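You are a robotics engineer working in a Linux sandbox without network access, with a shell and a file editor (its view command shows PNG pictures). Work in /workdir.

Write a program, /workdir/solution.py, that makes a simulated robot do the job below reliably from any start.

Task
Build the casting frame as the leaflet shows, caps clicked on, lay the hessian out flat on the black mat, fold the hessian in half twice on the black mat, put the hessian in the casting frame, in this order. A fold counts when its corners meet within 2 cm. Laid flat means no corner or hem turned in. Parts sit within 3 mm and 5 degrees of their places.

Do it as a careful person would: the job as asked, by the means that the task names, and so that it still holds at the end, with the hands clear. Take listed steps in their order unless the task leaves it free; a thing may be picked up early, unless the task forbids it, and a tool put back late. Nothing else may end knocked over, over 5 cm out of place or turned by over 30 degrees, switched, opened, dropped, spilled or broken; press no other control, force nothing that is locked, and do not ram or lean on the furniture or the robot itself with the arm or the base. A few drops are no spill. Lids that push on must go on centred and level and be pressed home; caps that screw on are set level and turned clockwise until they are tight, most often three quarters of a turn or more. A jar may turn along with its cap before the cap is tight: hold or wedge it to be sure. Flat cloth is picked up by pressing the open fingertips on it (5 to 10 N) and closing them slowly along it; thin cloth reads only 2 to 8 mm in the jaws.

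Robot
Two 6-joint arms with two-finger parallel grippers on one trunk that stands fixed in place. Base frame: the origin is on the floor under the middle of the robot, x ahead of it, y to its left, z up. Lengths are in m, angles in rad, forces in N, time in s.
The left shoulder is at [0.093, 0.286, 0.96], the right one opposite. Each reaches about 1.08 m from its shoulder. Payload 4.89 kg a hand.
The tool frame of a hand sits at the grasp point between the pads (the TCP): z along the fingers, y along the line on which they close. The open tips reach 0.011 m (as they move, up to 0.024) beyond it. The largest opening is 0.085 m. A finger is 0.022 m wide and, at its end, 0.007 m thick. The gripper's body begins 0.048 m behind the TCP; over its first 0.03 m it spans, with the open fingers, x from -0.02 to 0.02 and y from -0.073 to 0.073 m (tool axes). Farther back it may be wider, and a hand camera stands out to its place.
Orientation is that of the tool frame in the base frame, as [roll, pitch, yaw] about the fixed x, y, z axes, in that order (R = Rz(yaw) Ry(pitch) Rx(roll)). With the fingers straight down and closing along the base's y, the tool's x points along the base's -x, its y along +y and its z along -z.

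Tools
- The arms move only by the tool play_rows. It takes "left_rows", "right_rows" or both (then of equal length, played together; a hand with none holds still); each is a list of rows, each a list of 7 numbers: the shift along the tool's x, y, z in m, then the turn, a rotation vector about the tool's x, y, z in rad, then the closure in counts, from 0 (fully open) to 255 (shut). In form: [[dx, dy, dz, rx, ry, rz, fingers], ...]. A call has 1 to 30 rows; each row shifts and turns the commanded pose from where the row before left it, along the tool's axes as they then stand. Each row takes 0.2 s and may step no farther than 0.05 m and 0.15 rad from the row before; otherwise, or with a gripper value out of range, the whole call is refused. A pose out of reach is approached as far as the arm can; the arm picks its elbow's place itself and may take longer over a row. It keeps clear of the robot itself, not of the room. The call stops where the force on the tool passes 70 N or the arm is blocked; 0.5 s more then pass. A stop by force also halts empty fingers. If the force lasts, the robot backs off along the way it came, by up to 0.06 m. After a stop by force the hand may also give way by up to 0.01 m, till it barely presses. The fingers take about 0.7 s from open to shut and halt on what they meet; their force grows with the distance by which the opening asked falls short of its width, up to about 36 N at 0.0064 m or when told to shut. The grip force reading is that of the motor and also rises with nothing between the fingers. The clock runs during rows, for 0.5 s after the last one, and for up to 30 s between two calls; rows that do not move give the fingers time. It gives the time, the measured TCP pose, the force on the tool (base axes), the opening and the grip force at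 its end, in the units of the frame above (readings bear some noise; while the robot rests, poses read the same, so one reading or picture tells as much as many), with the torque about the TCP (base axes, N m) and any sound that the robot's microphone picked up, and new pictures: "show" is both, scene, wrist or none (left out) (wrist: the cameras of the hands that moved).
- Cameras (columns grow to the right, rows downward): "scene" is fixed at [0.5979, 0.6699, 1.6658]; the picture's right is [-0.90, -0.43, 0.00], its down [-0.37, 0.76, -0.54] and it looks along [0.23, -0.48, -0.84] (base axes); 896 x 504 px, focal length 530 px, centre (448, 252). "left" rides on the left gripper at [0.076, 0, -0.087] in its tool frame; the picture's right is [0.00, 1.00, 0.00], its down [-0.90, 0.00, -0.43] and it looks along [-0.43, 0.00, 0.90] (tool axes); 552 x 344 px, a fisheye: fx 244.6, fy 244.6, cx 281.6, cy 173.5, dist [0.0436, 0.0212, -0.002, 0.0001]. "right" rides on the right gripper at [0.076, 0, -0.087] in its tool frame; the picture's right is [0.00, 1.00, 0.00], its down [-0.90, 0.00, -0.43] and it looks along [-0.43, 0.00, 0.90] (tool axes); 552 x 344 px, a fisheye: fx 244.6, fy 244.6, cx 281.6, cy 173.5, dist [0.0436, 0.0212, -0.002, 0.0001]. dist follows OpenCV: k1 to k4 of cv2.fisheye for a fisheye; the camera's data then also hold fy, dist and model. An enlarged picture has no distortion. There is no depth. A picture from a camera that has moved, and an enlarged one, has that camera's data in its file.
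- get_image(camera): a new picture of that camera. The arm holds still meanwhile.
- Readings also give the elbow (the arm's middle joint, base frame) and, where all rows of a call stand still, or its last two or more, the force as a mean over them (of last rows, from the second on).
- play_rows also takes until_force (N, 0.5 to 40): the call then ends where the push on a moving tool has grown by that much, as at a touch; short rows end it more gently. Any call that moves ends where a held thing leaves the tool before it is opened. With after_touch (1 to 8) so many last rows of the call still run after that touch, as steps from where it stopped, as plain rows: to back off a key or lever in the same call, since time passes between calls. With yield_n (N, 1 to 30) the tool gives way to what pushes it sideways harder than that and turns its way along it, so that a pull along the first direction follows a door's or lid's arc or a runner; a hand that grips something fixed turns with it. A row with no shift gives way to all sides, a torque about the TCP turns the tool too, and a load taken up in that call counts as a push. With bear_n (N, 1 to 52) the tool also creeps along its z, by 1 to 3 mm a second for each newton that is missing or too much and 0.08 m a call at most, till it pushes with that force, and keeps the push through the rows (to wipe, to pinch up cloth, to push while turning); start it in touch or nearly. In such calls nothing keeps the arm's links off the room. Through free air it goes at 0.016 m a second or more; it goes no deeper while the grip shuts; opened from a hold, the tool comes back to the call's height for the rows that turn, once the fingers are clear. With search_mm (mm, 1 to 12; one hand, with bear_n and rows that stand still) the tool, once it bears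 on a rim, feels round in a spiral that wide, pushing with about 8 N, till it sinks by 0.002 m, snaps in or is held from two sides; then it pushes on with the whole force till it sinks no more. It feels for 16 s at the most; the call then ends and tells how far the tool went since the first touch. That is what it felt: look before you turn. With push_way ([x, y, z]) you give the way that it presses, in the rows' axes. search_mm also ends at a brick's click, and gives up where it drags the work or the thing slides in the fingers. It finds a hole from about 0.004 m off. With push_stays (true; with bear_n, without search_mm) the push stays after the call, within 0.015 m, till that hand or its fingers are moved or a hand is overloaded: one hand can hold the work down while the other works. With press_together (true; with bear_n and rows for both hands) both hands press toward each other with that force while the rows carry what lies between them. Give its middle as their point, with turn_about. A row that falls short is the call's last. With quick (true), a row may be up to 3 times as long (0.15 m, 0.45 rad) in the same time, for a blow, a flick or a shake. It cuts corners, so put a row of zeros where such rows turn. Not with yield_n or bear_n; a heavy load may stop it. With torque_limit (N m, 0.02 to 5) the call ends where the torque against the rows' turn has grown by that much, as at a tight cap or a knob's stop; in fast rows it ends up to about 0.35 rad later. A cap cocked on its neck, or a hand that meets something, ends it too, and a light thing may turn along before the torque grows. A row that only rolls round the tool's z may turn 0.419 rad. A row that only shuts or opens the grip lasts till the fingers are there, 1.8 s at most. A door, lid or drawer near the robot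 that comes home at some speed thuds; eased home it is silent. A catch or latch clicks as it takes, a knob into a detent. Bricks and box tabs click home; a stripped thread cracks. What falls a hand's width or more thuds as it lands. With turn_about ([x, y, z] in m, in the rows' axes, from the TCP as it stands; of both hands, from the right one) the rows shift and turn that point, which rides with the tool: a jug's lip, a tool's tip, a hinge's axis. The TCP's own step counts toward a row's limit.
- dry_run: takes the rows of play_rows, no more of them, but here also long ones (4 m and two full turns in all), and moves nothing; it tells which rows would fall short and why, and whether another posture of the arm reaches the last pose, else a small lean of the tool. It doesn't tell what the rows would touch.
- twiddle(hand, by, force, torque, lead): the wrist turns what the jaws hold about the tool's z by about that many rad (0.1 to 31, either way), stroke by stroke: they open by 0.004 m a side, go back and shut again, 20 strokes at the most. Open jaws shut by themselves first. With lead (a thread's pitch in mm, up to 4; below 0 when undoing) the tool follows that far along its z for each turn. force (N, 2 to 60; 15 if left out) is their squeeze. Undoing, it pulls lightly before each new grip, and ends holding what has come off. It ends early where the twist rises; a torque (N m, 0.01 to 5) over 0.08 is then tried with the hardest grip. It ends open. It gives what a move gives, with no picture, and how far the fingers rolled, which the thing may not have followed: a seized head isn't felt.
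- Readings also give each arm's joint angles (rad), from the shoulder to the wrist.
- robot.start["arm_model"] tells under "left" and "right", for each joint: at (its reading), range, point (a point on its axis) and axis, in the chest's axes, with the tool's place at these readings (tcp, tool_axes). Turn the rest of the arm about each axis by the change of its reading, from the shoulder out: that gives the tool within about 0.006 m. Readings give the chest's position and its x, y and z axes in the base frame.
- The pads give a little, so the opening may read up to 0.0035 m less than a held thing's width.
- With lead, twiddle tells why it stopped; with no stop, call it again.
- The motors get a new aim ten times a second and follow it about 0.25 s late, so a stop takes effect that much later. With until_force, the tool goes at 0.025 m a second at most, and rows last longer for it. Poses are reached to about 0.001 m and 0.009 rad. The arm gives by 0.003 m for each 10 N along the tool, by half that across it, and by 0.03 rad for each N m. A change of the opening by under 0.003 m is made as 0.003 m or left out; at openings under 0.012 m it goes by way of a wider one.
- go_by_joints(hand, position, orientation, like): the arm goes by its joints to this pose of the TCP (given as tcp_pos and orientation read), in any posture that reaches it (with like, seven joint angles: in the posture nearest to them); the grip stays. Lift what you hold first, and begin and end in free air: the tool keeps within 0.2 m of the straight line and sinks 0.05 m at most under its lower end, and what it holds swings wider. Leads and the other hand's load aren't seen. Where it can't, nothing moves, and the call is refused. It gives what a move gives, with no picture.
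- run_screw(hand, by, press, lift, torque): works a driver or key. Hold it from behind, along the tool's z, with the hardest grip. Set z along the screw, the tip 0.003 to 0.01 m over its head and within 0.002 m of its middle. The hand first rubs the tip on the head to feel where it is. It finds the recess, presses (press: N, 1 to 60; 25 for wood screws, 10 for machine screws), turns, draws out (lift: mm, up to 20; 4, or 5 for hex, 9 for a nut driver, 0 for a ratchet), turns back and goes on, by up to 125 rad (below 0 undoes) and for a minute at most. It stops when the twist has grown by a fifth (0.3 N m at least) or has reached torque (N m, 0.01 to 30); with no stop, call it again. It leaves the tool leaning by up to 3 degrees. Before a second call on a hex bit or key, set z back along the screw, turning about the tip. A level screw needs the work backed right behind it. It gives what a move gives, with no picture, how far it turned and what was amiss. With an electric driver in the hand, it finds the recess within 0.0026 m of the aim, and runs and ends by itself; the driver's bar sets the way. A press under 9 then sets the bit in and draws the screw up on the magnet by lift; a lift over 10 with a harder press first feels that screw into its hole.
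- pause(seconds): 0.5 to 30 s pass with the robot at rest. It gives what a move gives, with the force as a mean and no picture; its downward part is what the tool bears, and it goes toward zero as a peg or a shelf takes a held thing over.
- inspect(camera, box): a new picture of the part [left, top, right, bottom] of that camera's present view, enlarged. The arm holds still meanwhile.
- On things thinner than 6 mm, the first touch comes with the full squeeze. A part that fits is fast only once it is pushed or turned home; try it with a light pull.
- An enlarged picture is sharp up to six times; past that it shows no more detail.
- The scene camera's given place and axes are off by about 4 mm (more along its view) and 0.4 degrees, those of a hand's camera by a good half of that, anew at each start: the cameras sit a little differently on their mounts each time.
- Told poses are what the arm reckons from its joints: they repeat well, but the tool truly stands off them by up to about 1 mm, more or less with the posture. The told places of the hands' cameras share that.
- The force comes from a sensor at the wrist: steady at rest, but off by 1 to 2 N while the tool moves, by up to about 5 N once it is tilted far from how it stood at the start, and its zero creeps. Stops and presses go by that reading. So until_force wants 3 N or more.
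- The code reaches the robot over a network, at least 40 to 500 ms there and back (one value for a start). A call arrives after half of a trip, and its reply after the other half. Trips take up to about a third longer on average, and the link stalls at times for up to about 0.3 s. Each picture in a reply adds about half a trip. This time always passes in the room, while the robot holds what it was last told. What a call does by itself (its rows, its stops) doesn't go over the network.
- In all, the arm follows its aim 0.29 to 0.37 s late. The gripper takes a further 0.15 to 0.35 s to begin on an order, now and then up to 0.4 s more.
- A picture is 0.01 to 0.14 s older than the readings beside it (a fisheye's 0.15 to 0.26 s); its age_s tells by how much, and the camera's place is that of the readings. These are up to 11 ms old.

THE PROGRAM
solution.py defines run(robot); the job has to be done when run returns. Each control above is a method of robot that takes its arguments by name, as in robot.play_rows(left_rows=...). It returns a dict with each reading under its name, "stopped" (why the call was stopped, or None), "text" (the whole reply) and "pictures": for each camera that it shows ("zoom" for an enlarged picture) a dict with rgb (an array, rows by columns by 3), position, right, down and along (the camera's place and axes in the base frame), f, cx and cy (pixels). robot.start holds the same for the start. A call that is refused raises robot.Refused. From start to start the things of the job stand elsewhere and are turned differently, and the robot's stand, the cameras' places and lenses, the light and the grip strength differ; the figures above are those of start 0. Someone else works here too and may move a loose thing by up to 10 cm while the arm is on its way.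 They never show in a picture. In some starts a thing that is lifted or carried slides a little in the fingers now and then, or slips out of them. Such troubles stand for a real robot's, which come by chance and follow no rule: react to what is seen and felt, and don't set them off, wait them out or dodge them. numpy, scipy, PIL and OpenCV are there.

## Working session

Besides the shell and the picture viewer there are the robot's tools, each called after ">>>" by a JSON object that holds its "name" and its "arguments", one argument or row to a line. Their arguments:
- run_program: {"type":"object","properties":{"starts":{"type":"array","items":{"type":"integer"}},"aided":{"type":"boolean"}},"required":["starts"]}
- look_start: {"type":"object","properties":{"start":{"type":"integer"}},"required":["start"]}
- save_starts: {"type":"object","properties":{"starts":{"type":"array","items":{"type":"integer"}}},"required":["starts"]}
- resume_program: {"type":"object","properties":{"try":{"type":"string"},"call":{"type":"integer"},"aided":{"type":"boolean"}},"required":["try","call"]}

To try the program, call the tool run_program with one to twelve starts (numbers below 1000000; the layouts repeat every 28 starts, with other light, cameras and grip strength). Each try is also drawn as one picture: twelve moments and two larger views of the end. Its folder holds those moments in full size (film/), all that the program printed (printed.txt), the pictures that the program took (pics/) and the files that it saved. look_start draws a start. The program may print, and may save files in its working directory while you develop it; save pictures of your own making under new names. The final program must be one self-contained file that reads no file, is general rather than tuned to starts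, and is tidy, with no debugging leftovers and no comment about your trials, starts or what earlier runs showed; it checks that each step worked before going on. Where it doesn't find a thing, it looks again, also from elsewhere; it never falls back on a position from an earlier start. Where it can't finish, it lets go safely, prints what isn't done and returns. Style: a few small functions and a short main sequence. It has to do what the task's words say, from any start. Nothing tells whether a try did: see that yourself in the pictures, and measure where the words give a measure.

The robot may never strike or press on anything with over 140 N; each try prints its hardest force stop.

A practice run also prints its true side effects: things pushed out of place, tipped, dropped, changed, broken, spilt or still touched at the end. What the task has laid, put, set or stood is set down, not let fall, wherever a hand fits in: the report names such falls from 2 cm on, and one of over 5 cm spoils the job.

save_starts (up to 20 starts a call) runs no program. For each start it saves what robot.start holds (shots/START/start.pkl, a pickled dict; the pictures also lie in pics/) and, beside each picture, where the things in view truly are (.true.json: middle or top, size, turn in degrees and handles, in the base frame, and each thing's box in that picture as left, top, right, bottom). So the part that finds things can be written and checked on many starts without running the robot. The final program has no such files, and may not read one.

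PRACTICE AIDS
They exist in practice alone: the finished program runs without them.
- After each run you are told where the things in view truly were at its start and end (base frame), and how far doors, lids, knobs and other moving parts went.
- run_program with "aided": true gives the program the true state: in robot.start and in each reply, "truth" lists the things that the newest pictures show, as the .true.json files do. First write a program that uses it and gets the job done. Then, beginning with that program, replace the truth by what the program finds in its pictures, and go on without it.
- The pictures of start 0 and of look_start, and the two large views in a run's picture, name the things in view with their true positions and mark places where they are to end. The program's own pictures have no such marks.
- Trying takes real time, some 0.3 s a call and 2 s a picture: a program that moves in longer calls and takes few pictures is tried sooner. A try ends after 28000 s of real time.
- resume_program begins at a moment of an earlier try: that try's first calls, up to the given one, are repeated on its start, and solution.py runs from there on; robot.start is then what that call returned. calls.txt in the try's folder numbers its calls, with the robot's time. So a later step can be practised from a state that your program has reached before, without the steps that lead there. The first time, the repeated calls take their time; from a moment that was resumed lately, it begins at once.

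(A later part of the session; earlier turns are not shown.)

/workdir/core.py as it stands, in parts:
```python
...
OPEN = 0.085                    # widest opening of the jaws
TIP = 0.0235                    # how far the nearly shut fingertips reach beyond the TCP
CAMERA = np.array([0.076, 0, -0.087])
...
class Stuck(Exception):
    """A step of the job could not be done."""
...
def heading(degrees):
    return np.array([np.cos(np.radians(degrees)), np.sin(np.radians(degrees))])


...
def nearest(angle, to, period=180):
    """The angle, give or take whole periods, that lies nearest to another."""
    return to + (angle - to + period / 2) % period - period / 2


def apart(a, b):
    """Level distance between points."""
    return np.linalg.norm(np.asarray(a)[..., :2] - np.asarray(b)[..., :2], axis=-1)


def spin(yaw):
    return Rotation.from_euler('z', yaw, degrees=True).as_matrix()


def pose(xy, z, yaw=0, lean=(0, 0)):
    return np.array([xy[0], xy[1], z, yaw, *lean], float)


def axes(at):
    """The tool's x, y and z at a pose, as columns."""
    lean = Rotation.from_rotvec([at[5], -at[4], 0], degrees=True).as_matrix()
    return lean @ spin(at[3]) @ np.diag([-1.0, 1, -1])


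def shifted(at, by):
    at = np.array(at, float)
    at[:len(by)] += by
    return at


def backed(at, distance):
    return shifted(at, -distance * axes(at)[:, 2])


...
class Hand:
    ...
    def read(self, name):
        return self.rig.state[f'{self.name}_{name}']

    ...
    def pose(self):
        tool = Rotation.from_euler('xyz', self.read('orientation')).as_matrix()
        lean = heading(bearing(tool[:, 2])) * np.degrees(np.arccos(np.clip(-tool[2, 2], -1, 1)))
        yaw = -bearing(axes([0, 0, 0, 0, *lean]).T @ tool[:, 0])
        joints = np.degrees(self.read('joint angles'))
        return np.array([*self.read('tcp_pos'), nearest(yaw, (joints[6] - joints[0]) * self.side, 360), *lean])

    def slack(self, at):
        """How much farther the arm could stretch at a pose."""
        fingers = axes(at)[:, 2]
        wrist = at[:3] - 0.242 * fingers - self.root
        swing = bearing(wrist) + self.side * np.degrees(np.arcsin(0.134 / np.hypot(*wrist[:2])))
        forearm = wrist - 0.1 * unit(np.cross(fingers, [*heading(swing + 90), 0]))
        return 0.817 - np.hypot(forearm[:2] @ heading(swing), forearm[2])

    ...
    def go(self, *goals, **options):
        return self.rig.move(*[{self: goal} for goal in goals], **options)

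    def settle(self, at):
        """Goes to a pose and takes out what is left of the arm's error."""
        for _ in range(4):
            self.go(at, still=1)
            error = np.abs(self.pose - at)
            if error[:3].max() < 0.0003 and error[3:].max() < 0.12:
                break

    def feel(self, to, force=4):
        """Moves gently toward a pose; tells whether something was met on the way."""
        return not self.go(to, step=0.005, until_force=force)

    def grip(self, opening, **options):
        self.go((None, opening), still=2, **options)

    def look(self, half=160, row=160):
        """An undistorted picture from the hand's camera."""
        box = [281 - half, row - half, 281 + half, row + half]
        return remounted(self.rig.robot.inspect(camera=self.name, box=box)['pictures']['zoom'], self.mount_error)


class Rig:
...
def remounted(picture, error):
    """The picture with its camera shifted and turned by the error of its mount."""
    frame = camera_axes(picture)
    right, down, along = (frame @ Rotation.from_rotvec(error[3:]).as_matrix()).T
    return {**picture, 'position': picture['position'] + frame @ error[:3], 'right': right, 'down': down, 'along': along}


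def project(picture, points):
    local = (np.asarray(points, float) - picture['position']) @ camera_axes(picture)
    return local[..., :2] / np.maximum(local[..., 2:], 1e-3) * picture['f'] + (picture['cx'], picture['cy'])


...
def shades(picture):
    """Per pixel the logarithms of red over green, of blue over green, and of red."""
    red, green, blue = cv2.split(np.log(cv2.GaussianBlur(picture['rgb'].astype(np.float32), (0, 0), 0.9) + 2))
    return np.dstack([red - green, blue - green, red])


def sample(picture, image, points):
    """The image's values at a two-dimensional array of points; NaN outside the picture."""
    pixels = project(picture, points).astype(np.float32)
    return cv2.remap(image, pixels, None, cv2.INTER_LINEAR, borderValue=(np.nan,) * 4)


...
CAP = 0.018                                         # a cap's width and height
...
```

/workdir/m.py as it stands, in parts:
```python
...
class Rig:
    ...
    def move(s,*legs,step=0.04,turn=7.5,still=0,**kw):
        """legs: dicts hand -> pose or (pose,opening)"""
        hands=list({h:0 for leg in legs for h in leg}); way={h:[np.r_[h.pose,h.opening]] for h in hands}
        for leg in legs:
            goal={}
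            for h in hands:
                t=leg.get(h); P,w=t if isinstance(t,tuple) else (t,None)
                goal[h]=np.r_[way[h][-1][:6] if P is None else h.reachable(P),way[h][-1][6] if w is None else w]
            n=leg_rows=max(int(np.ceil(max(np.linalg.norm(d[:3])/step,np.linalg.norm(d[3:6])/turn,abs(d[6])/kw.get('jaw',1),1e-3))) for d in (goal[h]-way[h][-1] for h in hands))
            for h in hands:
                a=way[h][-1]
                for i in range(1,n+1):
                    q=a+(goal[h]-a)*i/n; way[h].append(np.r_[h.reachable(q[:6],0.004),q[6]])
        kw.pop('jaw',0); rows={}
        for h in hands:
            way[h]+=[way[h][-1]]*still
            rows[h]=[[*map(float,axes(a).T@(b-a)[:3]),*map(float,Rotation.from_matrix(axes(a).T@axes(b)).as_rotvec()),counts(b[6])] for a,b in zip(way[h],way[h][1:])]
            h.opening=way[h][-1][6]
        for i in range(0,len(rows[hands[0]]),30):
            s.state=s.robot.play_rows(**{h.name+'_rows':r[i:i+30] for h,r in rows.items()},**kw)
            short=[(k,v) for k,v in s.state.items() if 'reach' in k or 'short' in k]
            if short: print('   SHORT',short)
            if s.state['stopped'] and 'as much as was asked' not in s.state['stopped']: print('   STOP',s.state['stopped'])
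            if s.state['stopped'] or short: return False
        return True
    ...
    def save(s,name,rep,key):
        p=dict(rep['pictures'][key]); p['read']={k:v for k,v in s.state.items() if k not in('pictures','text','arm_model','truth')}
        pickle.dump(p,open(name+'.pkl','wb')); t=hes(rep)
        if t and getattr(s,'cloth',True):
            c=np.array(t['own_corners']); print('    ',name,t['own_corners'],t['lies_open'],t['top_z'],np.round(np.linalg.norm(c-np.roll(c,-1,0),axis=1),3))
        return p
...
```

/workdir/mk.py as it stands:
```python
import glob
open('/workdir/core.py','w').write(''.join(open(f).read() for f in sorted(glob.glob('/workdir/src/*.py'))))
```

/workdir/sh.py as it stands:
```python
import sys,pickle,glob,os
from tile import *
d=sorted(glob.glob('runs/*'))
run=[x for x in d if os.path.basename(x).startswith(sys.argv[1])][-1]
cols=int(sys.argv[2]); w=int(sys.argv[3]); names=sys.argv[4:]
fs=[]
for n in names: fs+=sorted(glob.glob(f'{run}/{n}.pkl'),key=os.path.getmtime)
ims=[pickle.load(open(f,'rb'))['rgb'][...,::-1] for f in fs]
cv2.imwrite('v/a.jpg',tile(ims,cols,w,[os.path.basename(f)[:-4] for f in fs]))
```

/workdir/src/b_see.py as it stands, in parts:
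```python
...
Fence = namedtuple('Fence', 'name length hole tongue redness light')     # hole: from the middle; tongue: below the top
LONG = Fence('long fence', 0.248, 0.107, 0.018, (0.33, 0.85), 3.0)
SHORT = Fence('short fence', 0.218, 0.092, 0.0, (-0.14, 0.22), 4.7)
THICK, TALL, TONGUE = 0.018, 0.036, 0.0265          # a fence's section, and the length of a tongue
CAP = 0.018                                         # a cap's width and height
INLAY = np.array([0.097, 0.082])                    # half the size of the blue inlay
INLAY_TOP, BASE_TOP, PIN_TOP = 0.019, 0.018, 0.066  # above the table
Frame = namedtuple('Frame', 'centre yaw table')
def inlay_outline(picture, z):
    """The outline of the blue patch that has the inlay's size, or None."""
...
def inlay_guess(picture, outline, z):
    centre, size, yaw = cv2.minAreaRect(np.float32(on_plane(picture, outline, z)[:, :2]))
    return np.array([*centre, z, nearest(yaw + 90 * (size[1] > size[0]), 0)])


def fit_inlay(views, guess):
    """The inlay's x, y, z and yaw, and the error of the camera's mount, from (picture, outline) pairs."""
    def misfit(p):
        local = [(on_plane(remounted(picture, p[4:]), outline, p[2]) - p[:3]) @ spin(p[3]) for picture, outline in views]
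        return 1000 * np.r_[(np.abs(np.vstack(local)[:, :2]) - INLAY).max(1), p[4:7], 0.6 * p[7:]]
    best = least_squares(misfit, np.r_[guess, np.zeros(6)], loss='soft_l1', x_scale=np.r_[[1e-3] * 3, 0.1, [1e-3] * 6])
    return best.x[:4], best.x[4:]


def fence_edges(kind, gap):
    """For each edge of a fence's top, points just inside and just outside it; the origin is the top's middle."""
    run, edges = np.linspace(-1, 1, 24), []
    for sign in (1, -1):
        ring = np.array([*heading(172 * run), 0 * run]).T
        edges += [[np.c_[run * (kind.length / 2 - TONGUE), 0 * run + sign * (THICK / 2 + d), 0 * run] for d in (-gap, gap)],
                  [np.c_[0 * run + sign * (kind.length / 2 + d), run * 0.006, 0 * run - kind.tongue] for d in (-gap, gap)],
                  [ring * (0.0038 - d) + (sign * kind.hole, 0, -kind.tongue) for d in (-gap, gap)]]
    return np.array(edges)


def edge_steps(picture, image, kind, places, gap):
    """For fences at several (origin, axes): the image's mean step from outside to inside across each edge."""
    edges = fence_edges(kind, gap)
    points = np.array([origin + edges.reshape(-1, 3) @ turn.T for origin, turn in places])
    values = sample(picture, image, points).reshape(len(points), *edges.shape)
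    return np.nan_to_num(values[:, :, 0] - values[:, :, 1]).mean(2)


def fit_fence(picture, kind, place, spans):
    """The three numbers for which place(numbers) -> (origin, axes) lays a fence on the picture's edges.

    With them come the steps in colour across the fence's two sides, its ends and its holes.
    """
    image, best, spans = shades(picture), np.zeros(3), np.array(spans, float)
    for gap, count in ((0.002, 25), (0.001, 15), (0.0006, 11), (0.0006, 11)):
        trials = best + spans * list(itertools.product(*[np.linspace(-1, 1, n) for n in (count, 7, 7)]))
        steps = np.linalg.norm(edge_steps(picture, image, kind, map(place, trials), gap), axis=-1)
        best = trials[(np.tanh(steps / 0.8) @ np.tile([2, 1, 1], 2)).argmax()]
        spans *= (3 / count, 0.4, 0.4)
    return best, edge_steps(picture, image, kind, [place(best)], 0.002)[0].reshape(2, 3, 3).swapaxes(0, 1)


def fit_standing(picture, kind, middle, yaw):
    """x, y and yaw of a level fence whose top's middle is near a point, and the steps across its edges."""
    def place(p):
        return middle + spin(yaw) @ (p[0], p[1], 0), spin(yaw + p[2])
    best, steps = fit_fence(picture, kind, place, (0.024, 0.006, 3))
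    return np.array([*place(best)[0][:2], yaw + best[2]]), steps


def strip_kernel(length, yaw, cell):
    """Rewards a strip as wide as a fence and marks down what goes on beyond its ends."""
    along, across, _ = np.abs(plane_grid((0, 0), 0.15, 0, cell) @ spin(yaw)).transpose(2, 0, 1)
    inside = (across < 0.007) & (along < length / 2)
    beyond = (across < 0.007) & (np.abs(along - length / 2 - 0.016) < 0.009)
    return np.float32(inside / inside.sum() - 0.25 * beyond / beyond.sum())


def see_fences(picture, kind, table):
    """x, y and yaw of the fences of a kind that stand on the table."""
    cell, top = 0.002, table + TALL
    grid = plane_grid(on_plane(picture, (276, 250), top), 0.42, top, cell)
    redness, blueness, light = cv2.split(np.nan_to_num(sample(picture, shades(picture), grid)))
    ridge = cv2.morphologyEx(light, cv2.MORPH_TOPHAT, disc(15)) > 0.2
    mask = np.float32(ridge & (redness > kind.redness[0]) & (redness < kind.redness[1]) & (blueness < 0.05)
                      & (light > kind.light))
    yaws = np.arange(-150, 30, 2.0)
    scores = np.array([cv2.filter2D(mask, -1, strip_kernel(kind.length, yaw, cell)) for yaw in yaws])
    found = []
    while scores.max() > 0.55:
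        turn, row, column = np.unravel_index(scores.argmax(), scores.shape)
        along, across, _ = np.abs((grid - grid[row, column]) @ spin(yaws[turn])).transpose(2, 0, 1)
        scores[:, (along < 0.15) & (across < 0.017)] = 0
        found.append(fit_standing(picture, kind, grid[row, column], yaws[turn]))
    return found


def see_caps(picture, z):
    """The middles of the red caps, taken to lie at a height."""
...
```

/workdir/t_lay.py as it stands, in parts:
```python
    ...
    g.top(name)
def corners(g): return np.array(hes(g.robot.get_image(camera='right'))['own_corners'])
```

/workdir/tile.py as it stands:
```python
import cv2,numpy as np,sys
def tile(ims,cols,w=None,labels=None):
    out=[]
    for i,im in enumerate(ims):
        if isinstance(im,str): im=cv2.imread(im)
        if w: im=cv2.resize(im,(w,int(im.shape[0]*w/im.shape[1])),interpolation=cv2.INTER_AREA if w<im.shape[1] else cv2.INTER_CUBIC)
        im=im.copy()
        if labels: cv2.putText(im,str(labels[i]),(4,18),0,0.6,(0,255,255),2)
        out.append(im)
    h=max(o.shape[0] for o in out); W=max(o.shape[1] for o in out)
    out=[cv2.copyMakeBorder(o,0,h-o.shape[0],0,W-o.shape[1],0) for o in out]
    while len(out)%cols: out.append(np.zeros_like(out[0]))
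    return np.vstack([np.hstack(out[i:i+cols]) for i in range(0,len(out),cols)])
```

```bash
cd /workdir && python3 - <<'EOF'
s=open('src/b_see.py').read()
s=s.replace("""        found.append(fit_standing(picture, kind, grid[row, column], yaws[turn]))
""","""        fence, steps = fit_standing(picture, kind, grid[row, column], yaws[turn])
        sides, ends, holes = steps[..., 2]
        if min(sides.min(), ends.max(), holes.max()) > 0.22:
            found.append(fence)
""")
s=s.replace("def fit_fence(picture, kind, place, spans):","def fit_fence(picture, kind, place, spans, gaps=(0.002, 0.001, 0.0006, 0.0006)):").replace("for gap, count in ((0.002, 25), (0.001, 15), (0.0006, 11), (0.0006, 11)):","for gap, count in zip(gaps, (25, 15, 11, 11)):")
open('src/b_see.py','w').write(s)
EOF
cat > src/c_frame.py <<'EOF'


# ---------------------------------------------------------------- building the frame

LOOKOUTS = [pose((0.84, 0.22), 1.12, 0, (8, 0)), pose((0.70, 0.38), 1.10), pose((0.74, 0.0), 1.10),
            pose((0.78, 0.50), 1.08, -90), pose((0.80, 0.15), 1.05, -130)]
TRAVEL = 0.13           # height of the TCP over the table on the way
TRIES = 5


def rise(hand, z):
    if hand.pose[2] < z:
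        hand.go(shifted(hand.pose, (0, 0, z - hand.pose[2])))


def search(hand, see, what, first=0):
    """Looks from one place after another till see(picture) gives something."""
    for lookout in LOOKOUTS[first:] + LOOKOUTS[:first]:
        hand.go((lookout, OPEN), still=1)
        found = see(hand.look(172, 172))
        if len(found):
            return found
    raise Stuck(f'no {what} is to be seen')


def camera_over(point, z, yaw, tilt=0):
    """The pose from which the upper middle of the hand's picture falls on a point."""
    at = pose(point, z, yaw, -tilt * heading(yaw))
    camera, gaze = at[:3] + axes(at) @ CAMERA, axes(at) @ (-0.26, 0, 0.97)
    return shifted(at, (point[:3] - camera - gaze * (point[2] - camera[2]) / gaze[2])[:2])


def find_frame(hand, z=0.76):
    """Measures the base from several sides; the same pictures tell how the camera sits on the hand."""
    def see(picture):
        outline = inlay_outline(picture, z)
        return [] if outline is None else inlay_guess(picture, outline, z)
    for _ in range(TRIES):
        guess, views = search(hand, see, 'base', first=1), []
        for yaw, height, tilt in ((60, 0.19, 12), (0, 0.17, 0), (-40, 0.24, -10), (-90, 0.19, 8), (-150, 0.17, 0)):
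            hand.go(camera_over(guess, z + height, yaw, tilt), still=2)
            picture = hand.look(130, 130)
            views += [(picture, outline) for outline in [inlay_outline(picture, z)] if outline is not None]
        if len(views) >= 4:
            inlay, error, misfit = fit_inlay(views, guess)
            note('frame', inlay, error * 1000, misfit)
            if misfit < 0.0012:
                hand.mount_error += error
                return Frame(inlay[:2], inlay[3], inlay[2] - INLAY_TOP)
    raise Stuck('the base could not be measured')


def on_frame(frame, x, y, height):
    return np.r_[frame.centre, frame.table] + spin(frame.yaw) @ (x, y, height)


def over_base(frame, point):
    return np.all(np.abs((np.r_[point[:2] - frame.centre, 0] @ spin(frame.yaw))[:2]) < INLAY + 0.03)


def fence_grip(hand, fence, offset, table):
    """The pose and opening for taking a fence beside its middle, tipped over it as far as the reach needs."""
    top = fence[:2] - offset * heading(fence[2])
    outward = heading(fence[2] + 90) * np.sign(heading(fence[2] + 90) @ (top - hand.root[:2]))
    for tilt in range(56):
        cos, sin = heading(tilt)
        depth = 0.022 * cos ** 2
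        excess = (depth + THICK / 2 * sin) * sin / cos
        at = pose(top, table + TALL, fence[2], tilt * outward)
        at = backed(shifted(at, -excess / 2 * np.r_[cos * outward, sin]), TIP - depth)
        if hand.slack(at) > 0.009:
            return at, THICK * cos + excess + 0.008
    return None, None


def take_fence(hand, kind, frame):
    """Takes the nearest loose fence of a kind; gives how far from its middle, or None if that failed."""
    def loose(picture):
        return [f for f in see_fences(picture, kind, frame.table) if not over_base(frame, f)]
    fence = min(search(hand, loose, kind.name), key=lambda f: f[0])
    for _ in range(TRIES):
        for offset in (kind.hole - CAMERA[0], 0.06):
            at, opening = fence_grip(hand, fence, offset, frame.table)
            if at is not None and np.hypot(*at[4:]) < 30:
                break
        if at is None:
            raise Stuck(f'a {kind.name} is out of reach')
        hover = backed(at, 0.075)
        hand.go((shifted(hover, (0, 0, max(0, frame.table + TRAVEL - hover[2]))), OPEN), hover, still=2)
        seen = loose(hand.look())
        if not seen:
            return None
        before, fence = fence, min(seen, key=lambda f: apart(f, fence))
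        note('fence', fence, at, opening)
        if apart(fence, before) < 0.008:
            break
    at, opening = fence_grip(hand, fence, offset, frame.table)
    hand.go((backed(at, 0.06), opening), backed(at, 0.032))
    if not hand.feel(at, 6):
        hand.grip(0, jaw=0.004)
        note('gripped', hand)
        if abs(hand.width - THICK) < 0.004:
            return offset
        hand.grip(opening, jaw=0.004)
    hand.go(hover)
    return None


def fence_in_hand(hand, kind, offset):
    """The middle of the held fence's top in the tool's axes, and its pitch; None if it is not there."""
    at = hand.pose

    def middle(p):
        return np.array([p[0] - offset, 0, 0.004 + p[1]])

    def place(p):
        pitch = Rotation.from_euler('y', p[2], degrees=True).as_matrix()
        return at[:3] + axes(at) @ middle(p), axes(at) @ pitch @ np.diag([-1.0, 1, -1])
    if abs(hand.width - THICK) > 0.004:
        return None
    best, steps = fit_fence(hand.look(120, 120), kind, place, (0.02, 0.014, 7), (0.001, 0.0005, 0.0003, 0.0003))
    note('in hand', best * (1000, 1000, 1), np.linalg.norm(steps, axis=-1).ravel())
    return middle(best), best[2]


def seat_fence(hand, kind, offset, place, yaw, frame):
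    """Lowers the held fence onto its two pins, its top's middle to a place; tells whether it went home."""
    drop = PIN_TOP - BASE_TOP - (0.018 - kind.tongue)
    rise(hand, frame.table + TRAVEL)
    hand.go(pose(place[:2] - offset * heading(yaw), frame.table + TRAVEL, yaw), still=2, step=0.03)
    held = fence_in_hand(hand, kind, offset)
    if held is None:
        return False
    home = pose(place, place[2], yaw, held[1] * heading(yaw))
    home[:3] -= axes(home) @ held[0]
    hand.settle(shifted(home, (0, 0, drop + 0.004)))
    note('above', hand, home)
    hand.feel(shifted(home, (0, 0, -0.005)), 8)
    note('down', hand, home)
    return hand.pose[2] < home[2] + 0.004


def fit_a_fence(hand, kind, place, yaw, frame):
    for _ in range(TRIES):
        offset = take_fence(hand, kind, frame)
        if offset is None:
            continue
        if not seat_fence(hand, kind, offset, place, yaw, frame):
            raise Stuck('not seated')
        hand.grip(0.032, jaw=0.005)
        rise(hand, frame.table + TRAVEL)
        return
    raise Stuck(f'a {kind.name} would not go on its pins')


def build_frame(hand, frame):
    for side in (-1, 1):
        fit_a_fence(hand, LONG, on_frame(frame, 0, side * SHORT.hole, BASE_TOP + TALL), frame.yaw, frame)
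    for side in (-1, 1):
        fit_a_fence(hand, SHORT, on_frame(frame, side * LONG.hole, 0, BASE_TOP + TALL), nearest(frame.yaw + 90, -60), frame)
EOF
python3 - <<'EOF'
s=open('/workdir/src/b_see.py').read()
s=s.replace("    return best.x[:4], best.x[4:]\n","    return best.x[:4], best.x[4:], np.percentile(np.abs(best.fun), 80) / 1000\n").replace('''"""The inlay's x, y, z and yaw, and the error of the camera's mount, from (picture, outline) pairs."""''','''"""From (picture, outline) pairs: the inlay's x, y, z and yaw, the error of the camera's mount, the misfit."""''')
open('/workdir/src/b_see.py','w').write(s)
EOF
cat > dev.py <<'EOF'
"""development hooks: logging, saving of pictures, truth"""
import sys,pickle,time,os
sys.path.insert(0,'/workdir')
import numpy as np, core
from core import *
np.set_printoptions(precision=4,suppress=True,linewidth=200)
T0=time.time()
class D: n=0; calls=0; truth=None; rig=None; log=open('log.txt','w'); quiet=()
def fmt(a):
    if isinstance(a,Hand): return f"{a.name[0].upper()}{np.round(a.pose[:3],4)}{np.round(a.pose[3:],1)} F{a.read('force')} T{a.read('ft_torque')} w={a.width}"
    if isinstance(a,(float,np.floating)): return '%.4f'%a
    return str(a).replace('\n','')
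def note(*a):
    s=f'[{D.calls} p{D.n} {time.time()-T0:.0f}s] '+' '.join(map(fmt,a)); D.log.write(s+'\n'); D.log.flush()
core.note=note
class Spy:
    def __init__(s,r): s.r=r; s.start=r.start; s.Refused=r.Refused
    def __getattr__(s,k):
        f=getattr(s.r,k)
        def call(**kw):
            rep=f(**kw); D.calls+=1
            if rep.get('truth'): D.truth=rep['truth']
            if k in('inspect','get_image'):
                D.n+=1; p=dict(list(rep['pictures'].values())[0]); p['truth']=rep.get('truth'); p['cam']=kw['camera']
                if D.rig: p['read']={k:v for k,v in D.rig.state.items() if k not in('pictures','text','arm_model','truth')}; p['err']=getattr(D.rig,kw['camera']).mount_error.copy() if kw['camera']!='scene' else None
                pickle.dump(p,open('p%03d.pkl'%D.n,'wb'))
            else:
                ex={a:v for a,v in rep.items() if not a.startswith(('left_','right_','chest','time_s','text','pictures','truth')) and v is not None and 'as much as was asked' not in str(v)}
                if ex: note('   *',str(ex)[:300])
            return rep
        return call
def rig_for(robot):
    D.rig=Rig(Spy(robot)); return D.rig
def truth(name): return [t for t in D.truth or [] if t['name']==name]
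def scene(rig,P=(0.785,-0.015,0.78),r=100):
    if not hasattr(D,'sc'): D.sc=rig.robot.r.get_image(camera='scene')['pictures']['scene']; D.calls+=1
    u,v=project(D.sc,P); return rig.robot.inspect(camera='scene',box=[int(b) for b in (max(0,u-r),max(0,v-r),min(895,u+r),min(503,v+r))])
EOF
python3 mk.py; cat > solution.py <<'EOF'
import sys; sys.path.insert(0,'/workdir')
from dev import *
def run(robot):
    g=rig_for(robot); L,R=g.left,g.right
    R.go(pose((0.55,-0.35),1.05,0))
    F=find_frame(L)
    build_frame(L,F)
    L.go((LOOKOUTS[1],OPEN)); L.look()
EOF
```

```text
(no output)
```

>>> {"name": "run_program", "arguments": {
  "starts": [21]
}}

```text
start 21: the program crashed; ended at 102 s after 45 calls; force stops 0; side effects: cf long1 is still touched; picture: runs/021_start21/film.png
truly, at the start (base frame, m): long fence middle [0.946, 0.31, 0.758], turned -91.0 degrees; short fence middle [0.978, 0.024, 0.758], turned -88.0 degrees; long fence middle [1.039, 0.287, 0.758], turned -100.0 degrees; short fence middle [1.049, 0.033, 0.758], turned -98.0 degrees; pin cap middle [0.649, 0.495, 0.749], turned 20.0 degrees; pin cap middle [0.707, 0.483, 0.749], turned 19.0 degrees; pin cap middle [0.924, 0.462, 0.749], turned -29.0 degrees; pin cap middle [0.762, 0.505, 0.749], turned 15.0 degrees; hessian middle [0.782, -0.016, 0.759], its own corners [[0.764, 0.093, 0.743], [0.796, -0.004, 0.743], [0.867, -0.114, 0.743], [0.679, -0.031, 0.743]], 35% lying open; black mat top [0.785, -0.015, 0.742], turned -90.0 degrees; casting frame top [0.77, 0.305, 0.761], turned -90.0 degrees; red peg middle [0.79, -0.26, 0.748], turned -95.0 degrees; yellow peg middle [0.85, -0.26, 0.748], turned -86.0 degrees
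truly, at the end (base frame, m): long fence middle [0.769, 0.212, 0.776], turned 0.0 degrees; short fence middle [0.978, 0.024, 0.758], turned -88.0 degrees; long fence middle [0.77, 0.398, 0.791], turned 0.0 degrees; short fence middle [1.049, 0.033, 0.758], turned -98.0 degrees; pin cap middle [0.649, 0.495, 0.749], turned 20.0 degrees; pin cap middle [0.707, 0.483, 0.749], turned 19.0 degrees; pin cap middle [0.924, 0.462, 0.749], turned -29.0 degrees; pin cap middle [0.762, 0.505, 0.749], turned 15.0 degrees; hessian middle [0.782, -0.016, 0.759], its own corners [[0.764, 0.093, 0.743], [0.796, -0.004, 0.743], [0.867, -0.114, 0.743], [0.679, -0.031, 0.743]], 35% lying open; black mat top [0.785, -0.015, 0.742], turned -90.0 degrees; casting frame top [0.77, 0.305, 0.761], turned -90.0 degrees; red peg middle [0.79, -0.26, 0.748], turned -95.0 degrees; yellow peg middle [0.85, -0.26, 0.748], turned -86.0 degrees
Traceback (most recent call last):
  File "solution.py", line 7, in run
    build_frame(L,F)
    ~~~~~~~~~~~^^^^^
  File "/workdir/core.py", line 501, in build_frame
    fit_a_fence(hand, LONG, on_frame(frame, 0, side * SHORT.hole, BASE_TOP + TALL), frame.yaw, frame)
    ~~~~~~~~~~~^^^^^^^^^^^^^^^^^^^^^^^^^^^^^^^^^^^^^^^^^^^^^^^^^^^^^^^^^^^^^^^^^^^^^^^^^^^^^^^^^^^^^^
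  File "/workdir/core.py", line 492, in fit_a_fence
    raise Stuck('not seated')
core.Stuck: not seated
```

```bash
cd /workdir && cat runs/021*/log.txt
```

```text
[1 p0 2s]    * {"right joints allow a turn about the tool's z of": [3.142, -2.793]}
[2 p0 3s]    * {"left joints allow a turn about the tool's z of": [2.793, -3.142]}
[4 p1 6s]    * {"left joints allow a turn about the tool's z of": [3.84, -2.094]}
[6 p2 9s]    * {"left joints allow a turn about the tool's z of": [2.967, -2.967]}
[8 p3 12s]    * {"left joints allow a turn about the tool's z of": [2.094, -3.84]}
[10 p4 14s]    * {"left joints allow a turn about the tool's z of": [1.396, -4.538]}
[12 p5 17s]    * {"left joints allow a turn about the tool's z of": [0.349, -5.585]}
[13 p6 18s] frame [ 0.7706  0.3057  0.7602 -0.0164] [-1.6594  0.0065  1.8179 -0.7346 -0.1657  0.3563] 0.0005
[14 p6 21s]    * {"left joints allow a turn about the tool's z of": [3.142, -2.967]}
[16 p7 25s]    * {"left joints allow a turn about the tool's z of": [1.396, -4.712]}
[17 p8 27s] fence [  0.9477   0.3107 -90.776 ] [  0.9466   0.3412   0.7787 -90.664    0.      -0.    ] 0.0260
[18 p8 28s]    * {"left joints allow a turn about the tool's z of": [1.396, -4.712]}
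[19 p8 30s]    * {"left joints allow a turn about the tool's z of": [1.396, -4.712]}
[20 p8 32s]    * {"left joints allow a turn about the tool's z of": [1.396, -4.712]}
[20 p8 32s] gripped L[0.9482 0.3416 0.7791][-91.1   0.3  -0. ] F[0.2, 0.3, 0.8] T[-0.02, 0.03, 0.0] w=0.018
[21 p8 33s]    * {"left joints allow a turn about the tool's z of": [1.396, -4.712]}
[22 p8 36s]    * {"left joints allow a turn about the tool's z of": [3.142, -2.793]}
[23 p9 37s] in hand [ 3.4864 -9.4453 -6.5893] [0.3573 0.1648 0.     1.0657 0.     0.5057]
[24 p9 39s]    * {"left joints allow a turn about the tool's z of": [3.142, -2.967]}
[25 p9 40s]    * {"left joints allow a turn about the tool's z of": [3.142, -2.967]}
[26 p9 42s]    * {"left joints allow a turn about the tool's z of": [3.142, -2.967]}
[27 p9 43s]    * {"left joints allow a turn about the tool's z of": [3.142, -2.967]}
[27 p9 43s] above L[0.7434 0.2142 0.8452][-0.1 -6.5 -0.2] F[5.6, 0.0, 0.2] T[-0.05, -0.47, -0.03] w=0.018 [ 0.7426  0.2138  0.793  -0.0164 -6.5893  0.0019]
[28 p9 46s]    * {"left joints allow a turn about the tool's z of": [3.142, -2.967]}
[28 p9 46s] down L[0.7406 0.2134 0.7964][ 0.  -6.6 -0.4] F[0.6, -1.9, 1.0] T[-0.12, -0.29, 0.04] w=0.018 [ 0.7426  0.2138  0.793  -0.0164 -6.5893  0.0019]
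[29 p9 48s]    * {"left joints allow a turn about the tool's z of": [3.142, -2.967]}
[30 p9 49s]    * {"left joints allow a turn about the tool's z of": [3.142, -2.967]}
[31 p9 50s]    * {"left joints allow a turn about the tool's z of": [3.142, -2.967]}
[33 p10 55s]    * {"left joints allow a turn about the tool's z of": [1.222, -4.712]}
[34 p11 57s] fence [  1.0396   0.2881 -99.84  ] [  1.0393   0.3182   0.7795 -99.6     17.7479  -3.0018] 0.0325
[35 p11 58s]    * {"left joints allow a turn about the tool's z of": [1.222, -4.712]}
[36 p11 59s]    * {"left joints allow a turn about the tool's z of": [1.222, -4.712]}
[37 p11 62s]    * {"left joints allow a turn about the tool's z of": [1.222, -4.712]}
[37 p11 62s] gripped L[1.0416 0.3192 0.7787][-100.1   17.9   -2.9] F[-1.0, 0.9, -0.4] T[-0.06, -0.16, -0.04] w=0.018
[38 p11 63s]    * {"left joints allow a turn about the tool's z of": [1.222, -4.712]}
[39 p11 67s]    * {"left joints allow a turn about the tool's z of": [2.793, -3.142]}
[40 p12 68s] in hand [ 0.1895 -9.8933 -3.4533] [0.3596 0.334  0.     0.9304 0.     0.3684]
[41 p12 69s]    * {"left joints allow a turn about the tool's z of": [2.793, -3.142]}
[42 p12 70s]    * {"left joints allow a turn about the tool's z of": [2.793, -3.142]}
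[43 p12 71s]    * {"left joints allow a turn about the tool's z of": [2.793, -3.142]}
[44 p12 72s]    * {"left joints allow a turn about the tool's z of": [2.793, -3.142]}
[44 p12 72s] above L[0.74   0.398  0.8431][ 0.1 -3.3 -0.1] F[10.3, 2.5, -4.3] T[0.01, 0.0, 0.25] w=0.018 [ 0.7395  0.3978  0.7912 -0.0164 -3.4533  0.001 ]
[45 p12 74s]    * {"left joints allow a turn about the tool's z of": [2.793, -3.142]}
[45 p12 74s] down L[0.739  0.3981 0.8112][-0.2 -3.2  0.2] F[5.0, 1.6, -3.7] T[-0.04, 0.01, 0.2] w=0.018 [ 0.7395  0.3978  0.7912 -0.0164 -3.4533  0.001 ]
```

```bash
cd /workdir && sed -i "s/if not a.startswith(('left_'/if 'joints allow' not in a and not a.startswith(('left_'/" dev.py && python3 sh.py 021 4 450 p008 p009 p011 p012
```

```text
(no output)
```

View /workdir/v/a.jpg

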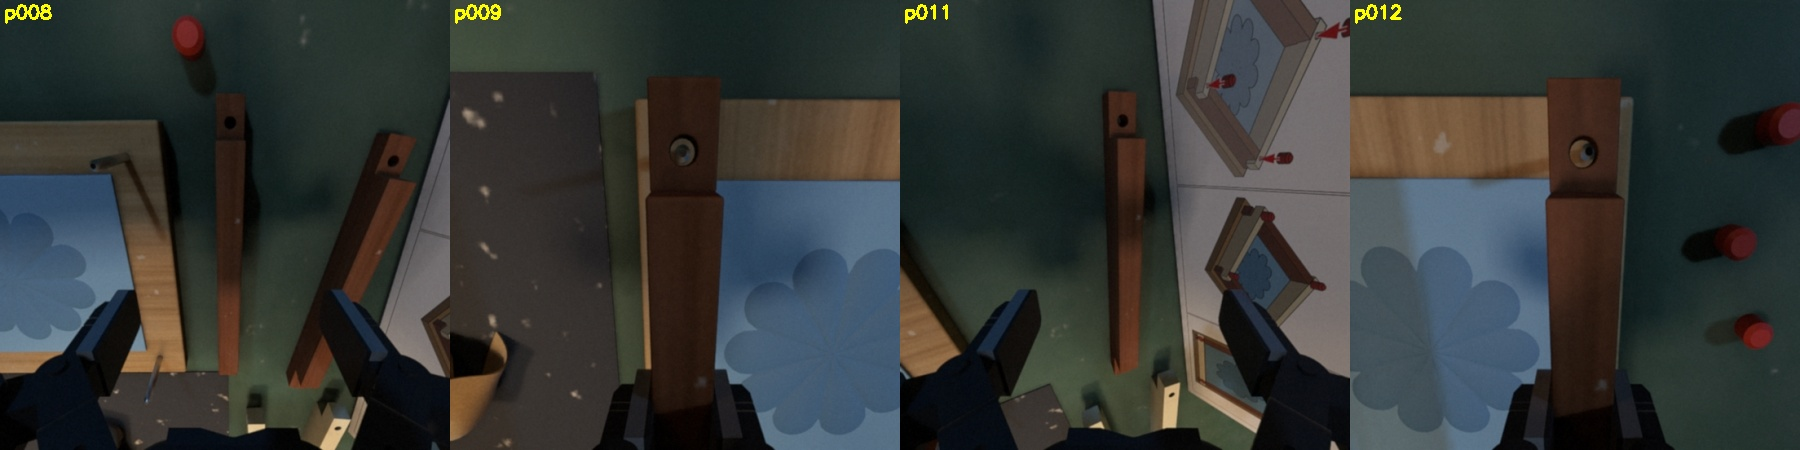

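```bash
cd /workdir && python3 - <<'EOF'
s=open('src/b_see.py').read()
a=s.index('def edge_steps'); b=s.index('def strip_kernel')
s=s[:a]+'''def edge_steps(picture, image, kind, origins, turns, gap):
    """For fences at several places: the image's mean step from outside to inside across each edge."""
    edges = fence_edges(kind, gap)
    points = origins[:, None] + edges.reshape(-1, 3) @ turns.swapaxes(1, 2)
    values = sample(picture, image, points).reshape(len(points), *edges.shape)
    return np.nan_to_num(values[:, :, 0] - values[:, :, 1]).mean(2)


def fit_fence(picture, kind, middle, turn, spread):
    """Lays a fence on the picture's edges, starting from its top's middle and its axes.

    Gives the shift (m) and the turn (degrees) in those axes, which spread limits, and the steps in
    colour across the two sides, the two ends and the two holes.
    """
    def placed(moves):
        return middle + moves[:, :3] @ turn.T, turn @ Rotation.from_rotvec(moves[:, 3:], degrees=True).as_matrix()
    image, random = shades(picture), np.random.default_rng(0)
    pixel = np.linalg.norm(middle - picture['position']) / picture['f']
    trials = random.uniform(-1, 1, (3000, 6)) * spread
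    for gap in np.geomspace(0.0025, max(0.0004, 0.8 * pixel), 9):
        steps = np.linalg.norm(edge_steps(picture, image, kind, *placed(trials), gap), axis=-1)
        elite = trials[np.argsort(-np.sqrt(steps) @ np.tile([2, 1, 1], 2))[:40]]
        trials = elite[random.integers(20, size=500)] + 0.6 * np.subtract(*elite[random.integers(40, size=(2, 500))])
    best = np.median(elite, 0)
    return best, edge_steps(picture, image, kind, *placed(best[None]), 0.002)[0].reshape(2, 3, 3).swapaxes(0, 1)


def fit_standing(picture, kind, middle, yaw):
    """x, y and yaw of a level fence whose top's middle is near a point, and the steps across its edges."""
    move, steps = fit_fence(picture, kind, middle, spin(yaw), (0.022, 0.006, 0, 0, 0, 3))
    return np.array([*(middle + spin(yaw) @ move[:3])[:2], yaw + move[5]]), steps


'''+s[b:]
open('src/b_see.py','w').write(s)
EOF
python3 mk.py; cat > /tmp/t2.py <<'EOF'
import pickle,sys,glob,time
sys.path.insert(0,'/workdir')
from core import *
np.set_printoptions(precision=2,suppress=True,linewidth=200)
class R: pass
for n in ('p009','p012'):
    c=pickle.load(open(f'runs/021_start21/{n}.pkl','rb')); r=R(); r.start=c['read']; h=Rig(r).left; at=h.pose; c=remounted(c,c['err'])
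    for dx,dz,dp in ((0,0,0),(0.008,-0.006,3),(-0.01,0.008,-4),(0,-0.008,-4)):
        t=time.time(); A=axes(at)@np.diag([-1,1,-1])
        mv,st=fit_fence(c,LONG,at[:3]+A@(0.031+dx,0,dz),A@Rotation.from_euler('y',dp,degrees=True).as_matrix(),(0.015,0.002,0.012,0,7,1))
        o=np.array([dx,0,dz])+Rotation.from_euler('y',dp,degrees=True).as_matrix()@mv[:3]
        print(n,o*1000,mv[3:]+[0,dp,0],np.linalg.norm(st,axis=-1).ravel(),round(time.time()-t,2))
EOF
python3 /tmp/t2.py; cat > /tmp/t.py <<'EOF'
import pickle,sys,glob,time
sys.path.insert(0,'/workdir')
from core import *
np.set_printoptions(precision=2,suppress=True,linewidth=200)
E={}
for r in sorted(glob.glob('runs/020*'),key=lambda p:int(p.split('start')[1])):
    L=lambda n:pickle.load(open(f'{r}/{n}.pkl','rb')); T=pickle.load(open(r+'/truth.pk','rb')); t0=time.time()
    views=[(c,inlay_outline(c,0.76)) for c in [L(f'cal{i}') for i in range(5)]]
    p,e,_=fit_inlay(views,inlay_guess(*views[0],0.76)); F=Frame(p[:2],p[3],p[2]-INLAY_TOP); off=p[:2]-[0.77,0.305]
    for n,ks in(('over',(LONG,SHORT)),('hov0',(LONG,)),('hov1',(SHORT,))):
        c=remounted(L(n),e)
        for k in ks:
            for f in see_fences(c,k,F.table):
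                t=min([t for t in T if t['name']==k.name],key=lambda t:apart(t['centre'],f)); d=np.r_[(f[:2]-t['centre'][:2]-off)*1e3,nearest(f[2]-t['yaw'],0)]
                E.setdefault((n,k.name[0],np.abs(d).max()<5),[]).append(d)
for k,v in sorted(E.items()): print(k,len(v),np.mean(v,0),np.std(v,0))
EOF
time python3 /tmp/t.py
```

```text
p009 [-6.01 -1.76  3.84] [ 0.   -8.96 -1.09] [0.36 0.33 0.   1.07 0.   0.41] 0.2
p009 [-3.65 -1.6  -1.82] [ 0.   -5.4  -0.94] [0.39 0.3  0.   1.07 0.   0.45] 0.14
p009 [-5.95 -1.7   4.78] [ 0.   -9.02 -0.98] [0.35 0.31 0.   1.07 0.   0.42] 0.12
p009 [-4.97 -1.9   2.43] [ 0.   -7.67 -1.2 ] [0.36 0.31 0.   1.07 0.   0.43] 0.14
p012 [-2.26 -0.79 -0.12] [ 0.   -4.6  -0.51] [0.46 0.33 0.   0.93 0.   0.58] 0.13
p012 [-2.58 -0.56  1.19] [ 0.   -5.3  -0.22] [0.43 0.29 0.   0.92 0.   0.55] 0.14
p012 [-14.14  -2.72  16.09] [  0.   -18.15  -2.98] [0.41 0.31 0.   1.   0.   0.47] 0.16
p012 [-2.39 -0.76  0.73] [ 0.   -5.01 -0.45] [0.43 0.29 0.   0.93 0.   0.58] 0.15
('hov0', 'l', np.True_) 22 [-0.3   0.14  0.07] [0.56 0.4  0.34]
('hov1', 's', np.True_) 24 [-0.18 -0.39  0.11] [0.59 0.94 0.24]
('over', 'l', np.True_) 24 [-0.53 -0.62  0.17] [1.04 0.98 0.26]
('over', 's', np.True_) 24 [ 0.3  -0.25  0.08] [1.1  0.97 0.25]
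real	1m3.640s
user	1m2.963s
sys	0m4.176s
```

```bash
cd /workdir && cat > /tmp/t2.py <<'EOF'
import pickle,sys,glob,time
sys.path.insert(0,'/workdir')
from core import *
class R: pass
ims=[]
for n in ('p009','p012'):
    c=pickle.load(open(f'runs/021_start21/{n}.pkl','rb')); r=R(); r.start=c['read']; h=Rig(r).left; at=h.pose; c=remounted(c,c['err'])
    A=axes(at)@np.diag([-1,1,-1]); print(c['f'],c['cx'],c['cy'],c.get('fy'),c.get('model'),at,(c['position']-at[:3])@axes(at))
    P=at[:3]+A@(0.031,0,-0.002)+fence_edges(LONG,0).reshape(-1,3)@A.T
    im=cv2.resize(np.uint8(255*(c['rgb'][...,::-1]/255)**0.7),None,fx=2,fy=2)
    for u in project(c,P): cv2.circle(im,np.int32(u*2+0.5),1,(0,255,0),-1)
    ims.append(im[100:,380:780])
cv2.imwrite('v/a.jpg',np.hstack(ims))
EOF
python3 /tmp/t2.py
```

```text
444.1 277.4 409.2 None None [ 0.7401      0.2125      0.8718      0.3205543  -0.40087423 -0.03619933] [ 0.0740303  -0.00229642 -0.0850379 ]
444.1 277.4 409.2 None None [ 0.7398      0.3963      0.8716      0.32043545  0.00115121 -0.20584067] [ 0.07381989 -0.0022549  -0.08515866]
```

View /workdir/v/a.jpg

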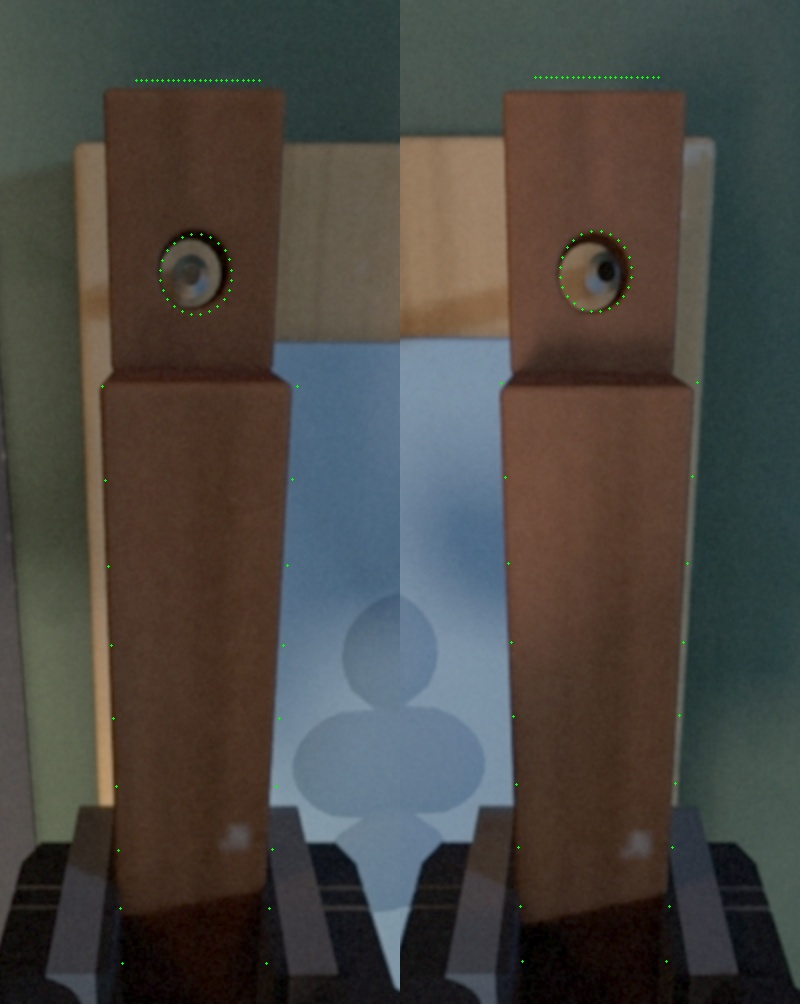

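```bash
cd /workdir && sed -i "s/0.248, 0.107,/0.248, 0.108,/; s/0.218, 0.092,/0.218, 0.093,/; s/0.018, 0.036, 0.0265  /0.018, 0.036, 0.026   /; s/ring \* (0.0038 - d)/ring * (0.0037 - d)/" src/b_see.py && python3 mk.py && cat > /tmp/t2.py <<'EOF'
import pickle,sys,glob,time
sys.path.insert(0,'/workdir')
from core import *
np.set_printoptions(precision=2,suppress=True,linewidth=200)
class R: pass
for n in ('p009','p012'):
    c=pickle.load(open(f'runs/021_start21/{n}.pkl','rb')); r=R(); r.start=c['read']; h=Rig(r).left; at=h.pose; c=remounted(c,c['err'])
    for dx,dz,dp in ((0,0,0),(0.008,-0.006,3),(-0.01,0.008,-4),(0,-0.008,-4)):
        t=time.time(); A=axes(at)@np.diag([-1,1,-1])
        mv,st=fit_fence(c,LONG,at[:3]+A@(0.032+dx,0,dz),A@Rotation.from_euler('y',dp,degrees=True).as_matrix(),(0.015,0.001,0.012,0,7,0.5))
        o=np.array([dx,0,dz])+Rotation.from_euler('y',dp,degrees=True).as_matrix()@mv[:3]
        print(n,o*1000,mv[3:]+[0,dp,0],np.linalg.norm(st,axis=-1).ravel(),round(time.time()-t,2))
EOF
python3 /tmp/t2.py
```

```text
p009 [-0.11 -0.96 -6.5 ] [ 0.    1.67 -0.37] [0.38 0.18 0.   1.07 0.   0.5 ] 0.18
p009 [  0.78  -1.15 -17.33] [ 0.    7.09 -0.53] [0.41 0.2  0.   1.08 0.   0.5 ] 0.13
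p009 [-4.19 -1.65 -3.36] [ 0.   -4.53 -1.07] [0.38 0.31 0.   1.08 0.   0.49] 0.15
p009 [-6.2  -1.07  1.43] [ 0.   -7.67 -0.48] [0.37 0.28 0.   1.06 0.   0.58] 0.14
p012 [ 0.85 -0.6  -7.59] [ 0.    3.   -0.17] [0.44 0.33 0.   0.93 0.   0.53] 0.14
p012 [ 0.75 -0.74 -7.38] [ 0.    2.98 -0.34] [0.44 0.33 0.   0.93 0.   0.56] 0.14
p012 [ 0.43 -0.88 -4.28] [ 0.    1.33 -0.41] [0.42 0.29 0.   0.93 0.   0.56] 0.14
p012 [ 0.77 -0.67 -6.96] [ 0.    2.62 -0.24] [0.43 0.33 0.   0.93 0.   0.54] 0.16
```

```bash
cd /workdir && python3 - <<'EOF'
s=open('src/c_frame.py').read()
a=s.index('def fence_in_hand'); b=s.index('def fit_a_fence')
s=s[:a]+'''def fence_in_hand(hand, kind, offset):
    """The way from the TCP to the middle of the held fence's top, in the tool's axes; None if it is not there."""
    if abs(hand.width - THICK) > 0.004:
        return None
    at, picture = hand.pose, hand.look(160, 165)
    turn = axes(at) @ np.diag([-1.0, 1, -1])
    middle = at[:3] + turn @ (offset, 0, -0.003)
    move, steps = fit_fence(picture, kind, middle, turn, (0.02, 0.0015, 0.012, 0, 0, 0))
    note('in hand', move[:3] * 1000, np.linalg.norm(steps, axis=-1).ravel(), fit_fence(picture, kind, middle, turn, (0.02, 0.0015, 0.012, 0, 7, 0.5))[0] * (1000, 1000, 1000, 1, 1, 1))
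    return np.array([-offset - move[0], 0, 0.003 - move[2]])


def seat_fence(hand, kind, offset, place, yaw, frame):
    """Lowers the held fence onto its two pins, its top's middle to a place; tells whether it went home."""
    drop = PIN_TOP - BASE_TOP - (0.018 - kind.tongue)
    rise(hand, frame.table + TRAVEL)
    hand.go(pose(place[:2] - offset * heading(yaw), frame.table + TRAVEL, yaw), still=2, step=0.03)
    held = fence_in_hand(hand, kind, offset)
    if held is None:
        return False
    home = pose(place, place[2], yaw)
    home[:3] -= axes(home) @ held
    hand.settle(shifted(home, (0, 0, drop + 0.01)))
    note('above', hand, home)
    hand.feel(shifted(home, (0, 0, -0.008)), 8)
    note('down', hand, home)
    return hand.pose[2] < home[2] + 0.006


'''+s[b:]
s=s.replace("hand.go((backed(at, 0.06), opening), backed(at, 0.032))","hand.go((backed(at, 0.06), opening), backed(at, 0.032), still=1)")
s+='''

def cap_yaw(cap, others, frame):
    """The yaw at which the fingers, coming down beside a cap, stay clearest of the other caps and the base."""
    def room(yaw):
        fingers = [cap[:2] + side * out * heading(yaw + 90) + along * heading(yaw)
                   for side in (-1, 1) for out in (0.016, 0.028) for along in (-0.011, 0, 0.011)]
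        to_base = (np.abs((fingers - frame.centre) @ spin(frame.yaw)[:2, :2]) - INLAY - 0.033).max(1).min()
        return min([0.012, to_base] + [apart(fingers, other).min() - CAP / 2 for other in others])
    return max(range(-135, 45, 15), key=lambda yaw: room(yaw) - 1e-5 * abs(yaw + 90))


def take_cap(hand, frame):
    """Takes a loose cap; tells whether it is in the jaws."""
    def loose(picture):
        return [cap for cap in see_caps(picture, frame.table + CAP / 2)
                if not over_base(frame, cap) and apart(cap, hand.root) < 1.05]
    caps = search(hand, loose, 'loose cap', first=1)
    cap = min(caps, key=lambda c: c[0])
    for _ in range(TRIES):
        yaw = cap_yaw(cap, [other for other in caps if apart(other, cap) > 0.01], frame)
        hand.go((pose(cap[:2] + 0.05 * heading(yaw), frame.table + 0.11, yaw), OPEN), still=2)
        caps = loose(hand.look(130, 130))
        if not caps:
            return False
        before, cap = cap, min(caps, key=lambda c: apart(c, cap))
        note('cap', cap, yaw)
        if apart(cap, before) < 0.008:
            break
    at = pose(cap, frame.table + 0.004 + TIP, yaw)
    hand.go((shifted(at, (0, 0, 0.07)), CAP + 0.012))
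    hand.settle(shifted(at, (0, 0, 0.022)))
    if not hand.feel(at, 6):
        hand.grip(0, jaw=0.005)
        note('gripped', hand)
        if abs(hand.width - CAP) < 0.004:
            return True
        hand.grip(CAP + 0.012, jaw=0.005)
    rise(hand, frame.table + TRAVEL)
    return False


def fit_a_cap(hand, pin, frame):
    for _ in range(TRIES):
        if not take_cap(hand, frame):
            continue
        rise(hand, frame.table + 0.11)
        home = pose(pin, frame.table + BASE_TOP + TALL + 0.004 + TIP, hand.pose[3])
        hand.go(shifted(home, (0, 0, 0.03)), step=0.03)
        hand.settle(shifted(home, (0, 0, 0.018)))
        hand.look(70, 190)
        hand.feel(shifted(home, (0, 0, -0.01)), 4)
        note('touch', hand, home)
        hand.feel(shifted(home, (0, 0, -0.015)), 35)
        note('press', hand, home)
        hand.grip(0.03, jaw=0.005)
        hand.look(70, 190)
        rise(hand, frame.table + 0.11)
        return
'''
s=s.replace('''nearest(frame.yaw + 90, -60), frame)
''','''nearest(frame.yaw + 90, -60), frame)
    for x, y in itertools.product((-1, 1), repeat=2):
        fit_a_cap(hand, on_frame(frame, x * LONG.hole, y * SHORT.hole, PIN_TOP), frame)
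''')
open('src/c_frame.py','w').write(s)
EOF
python3 mk.py
```

```text
(no output)
```

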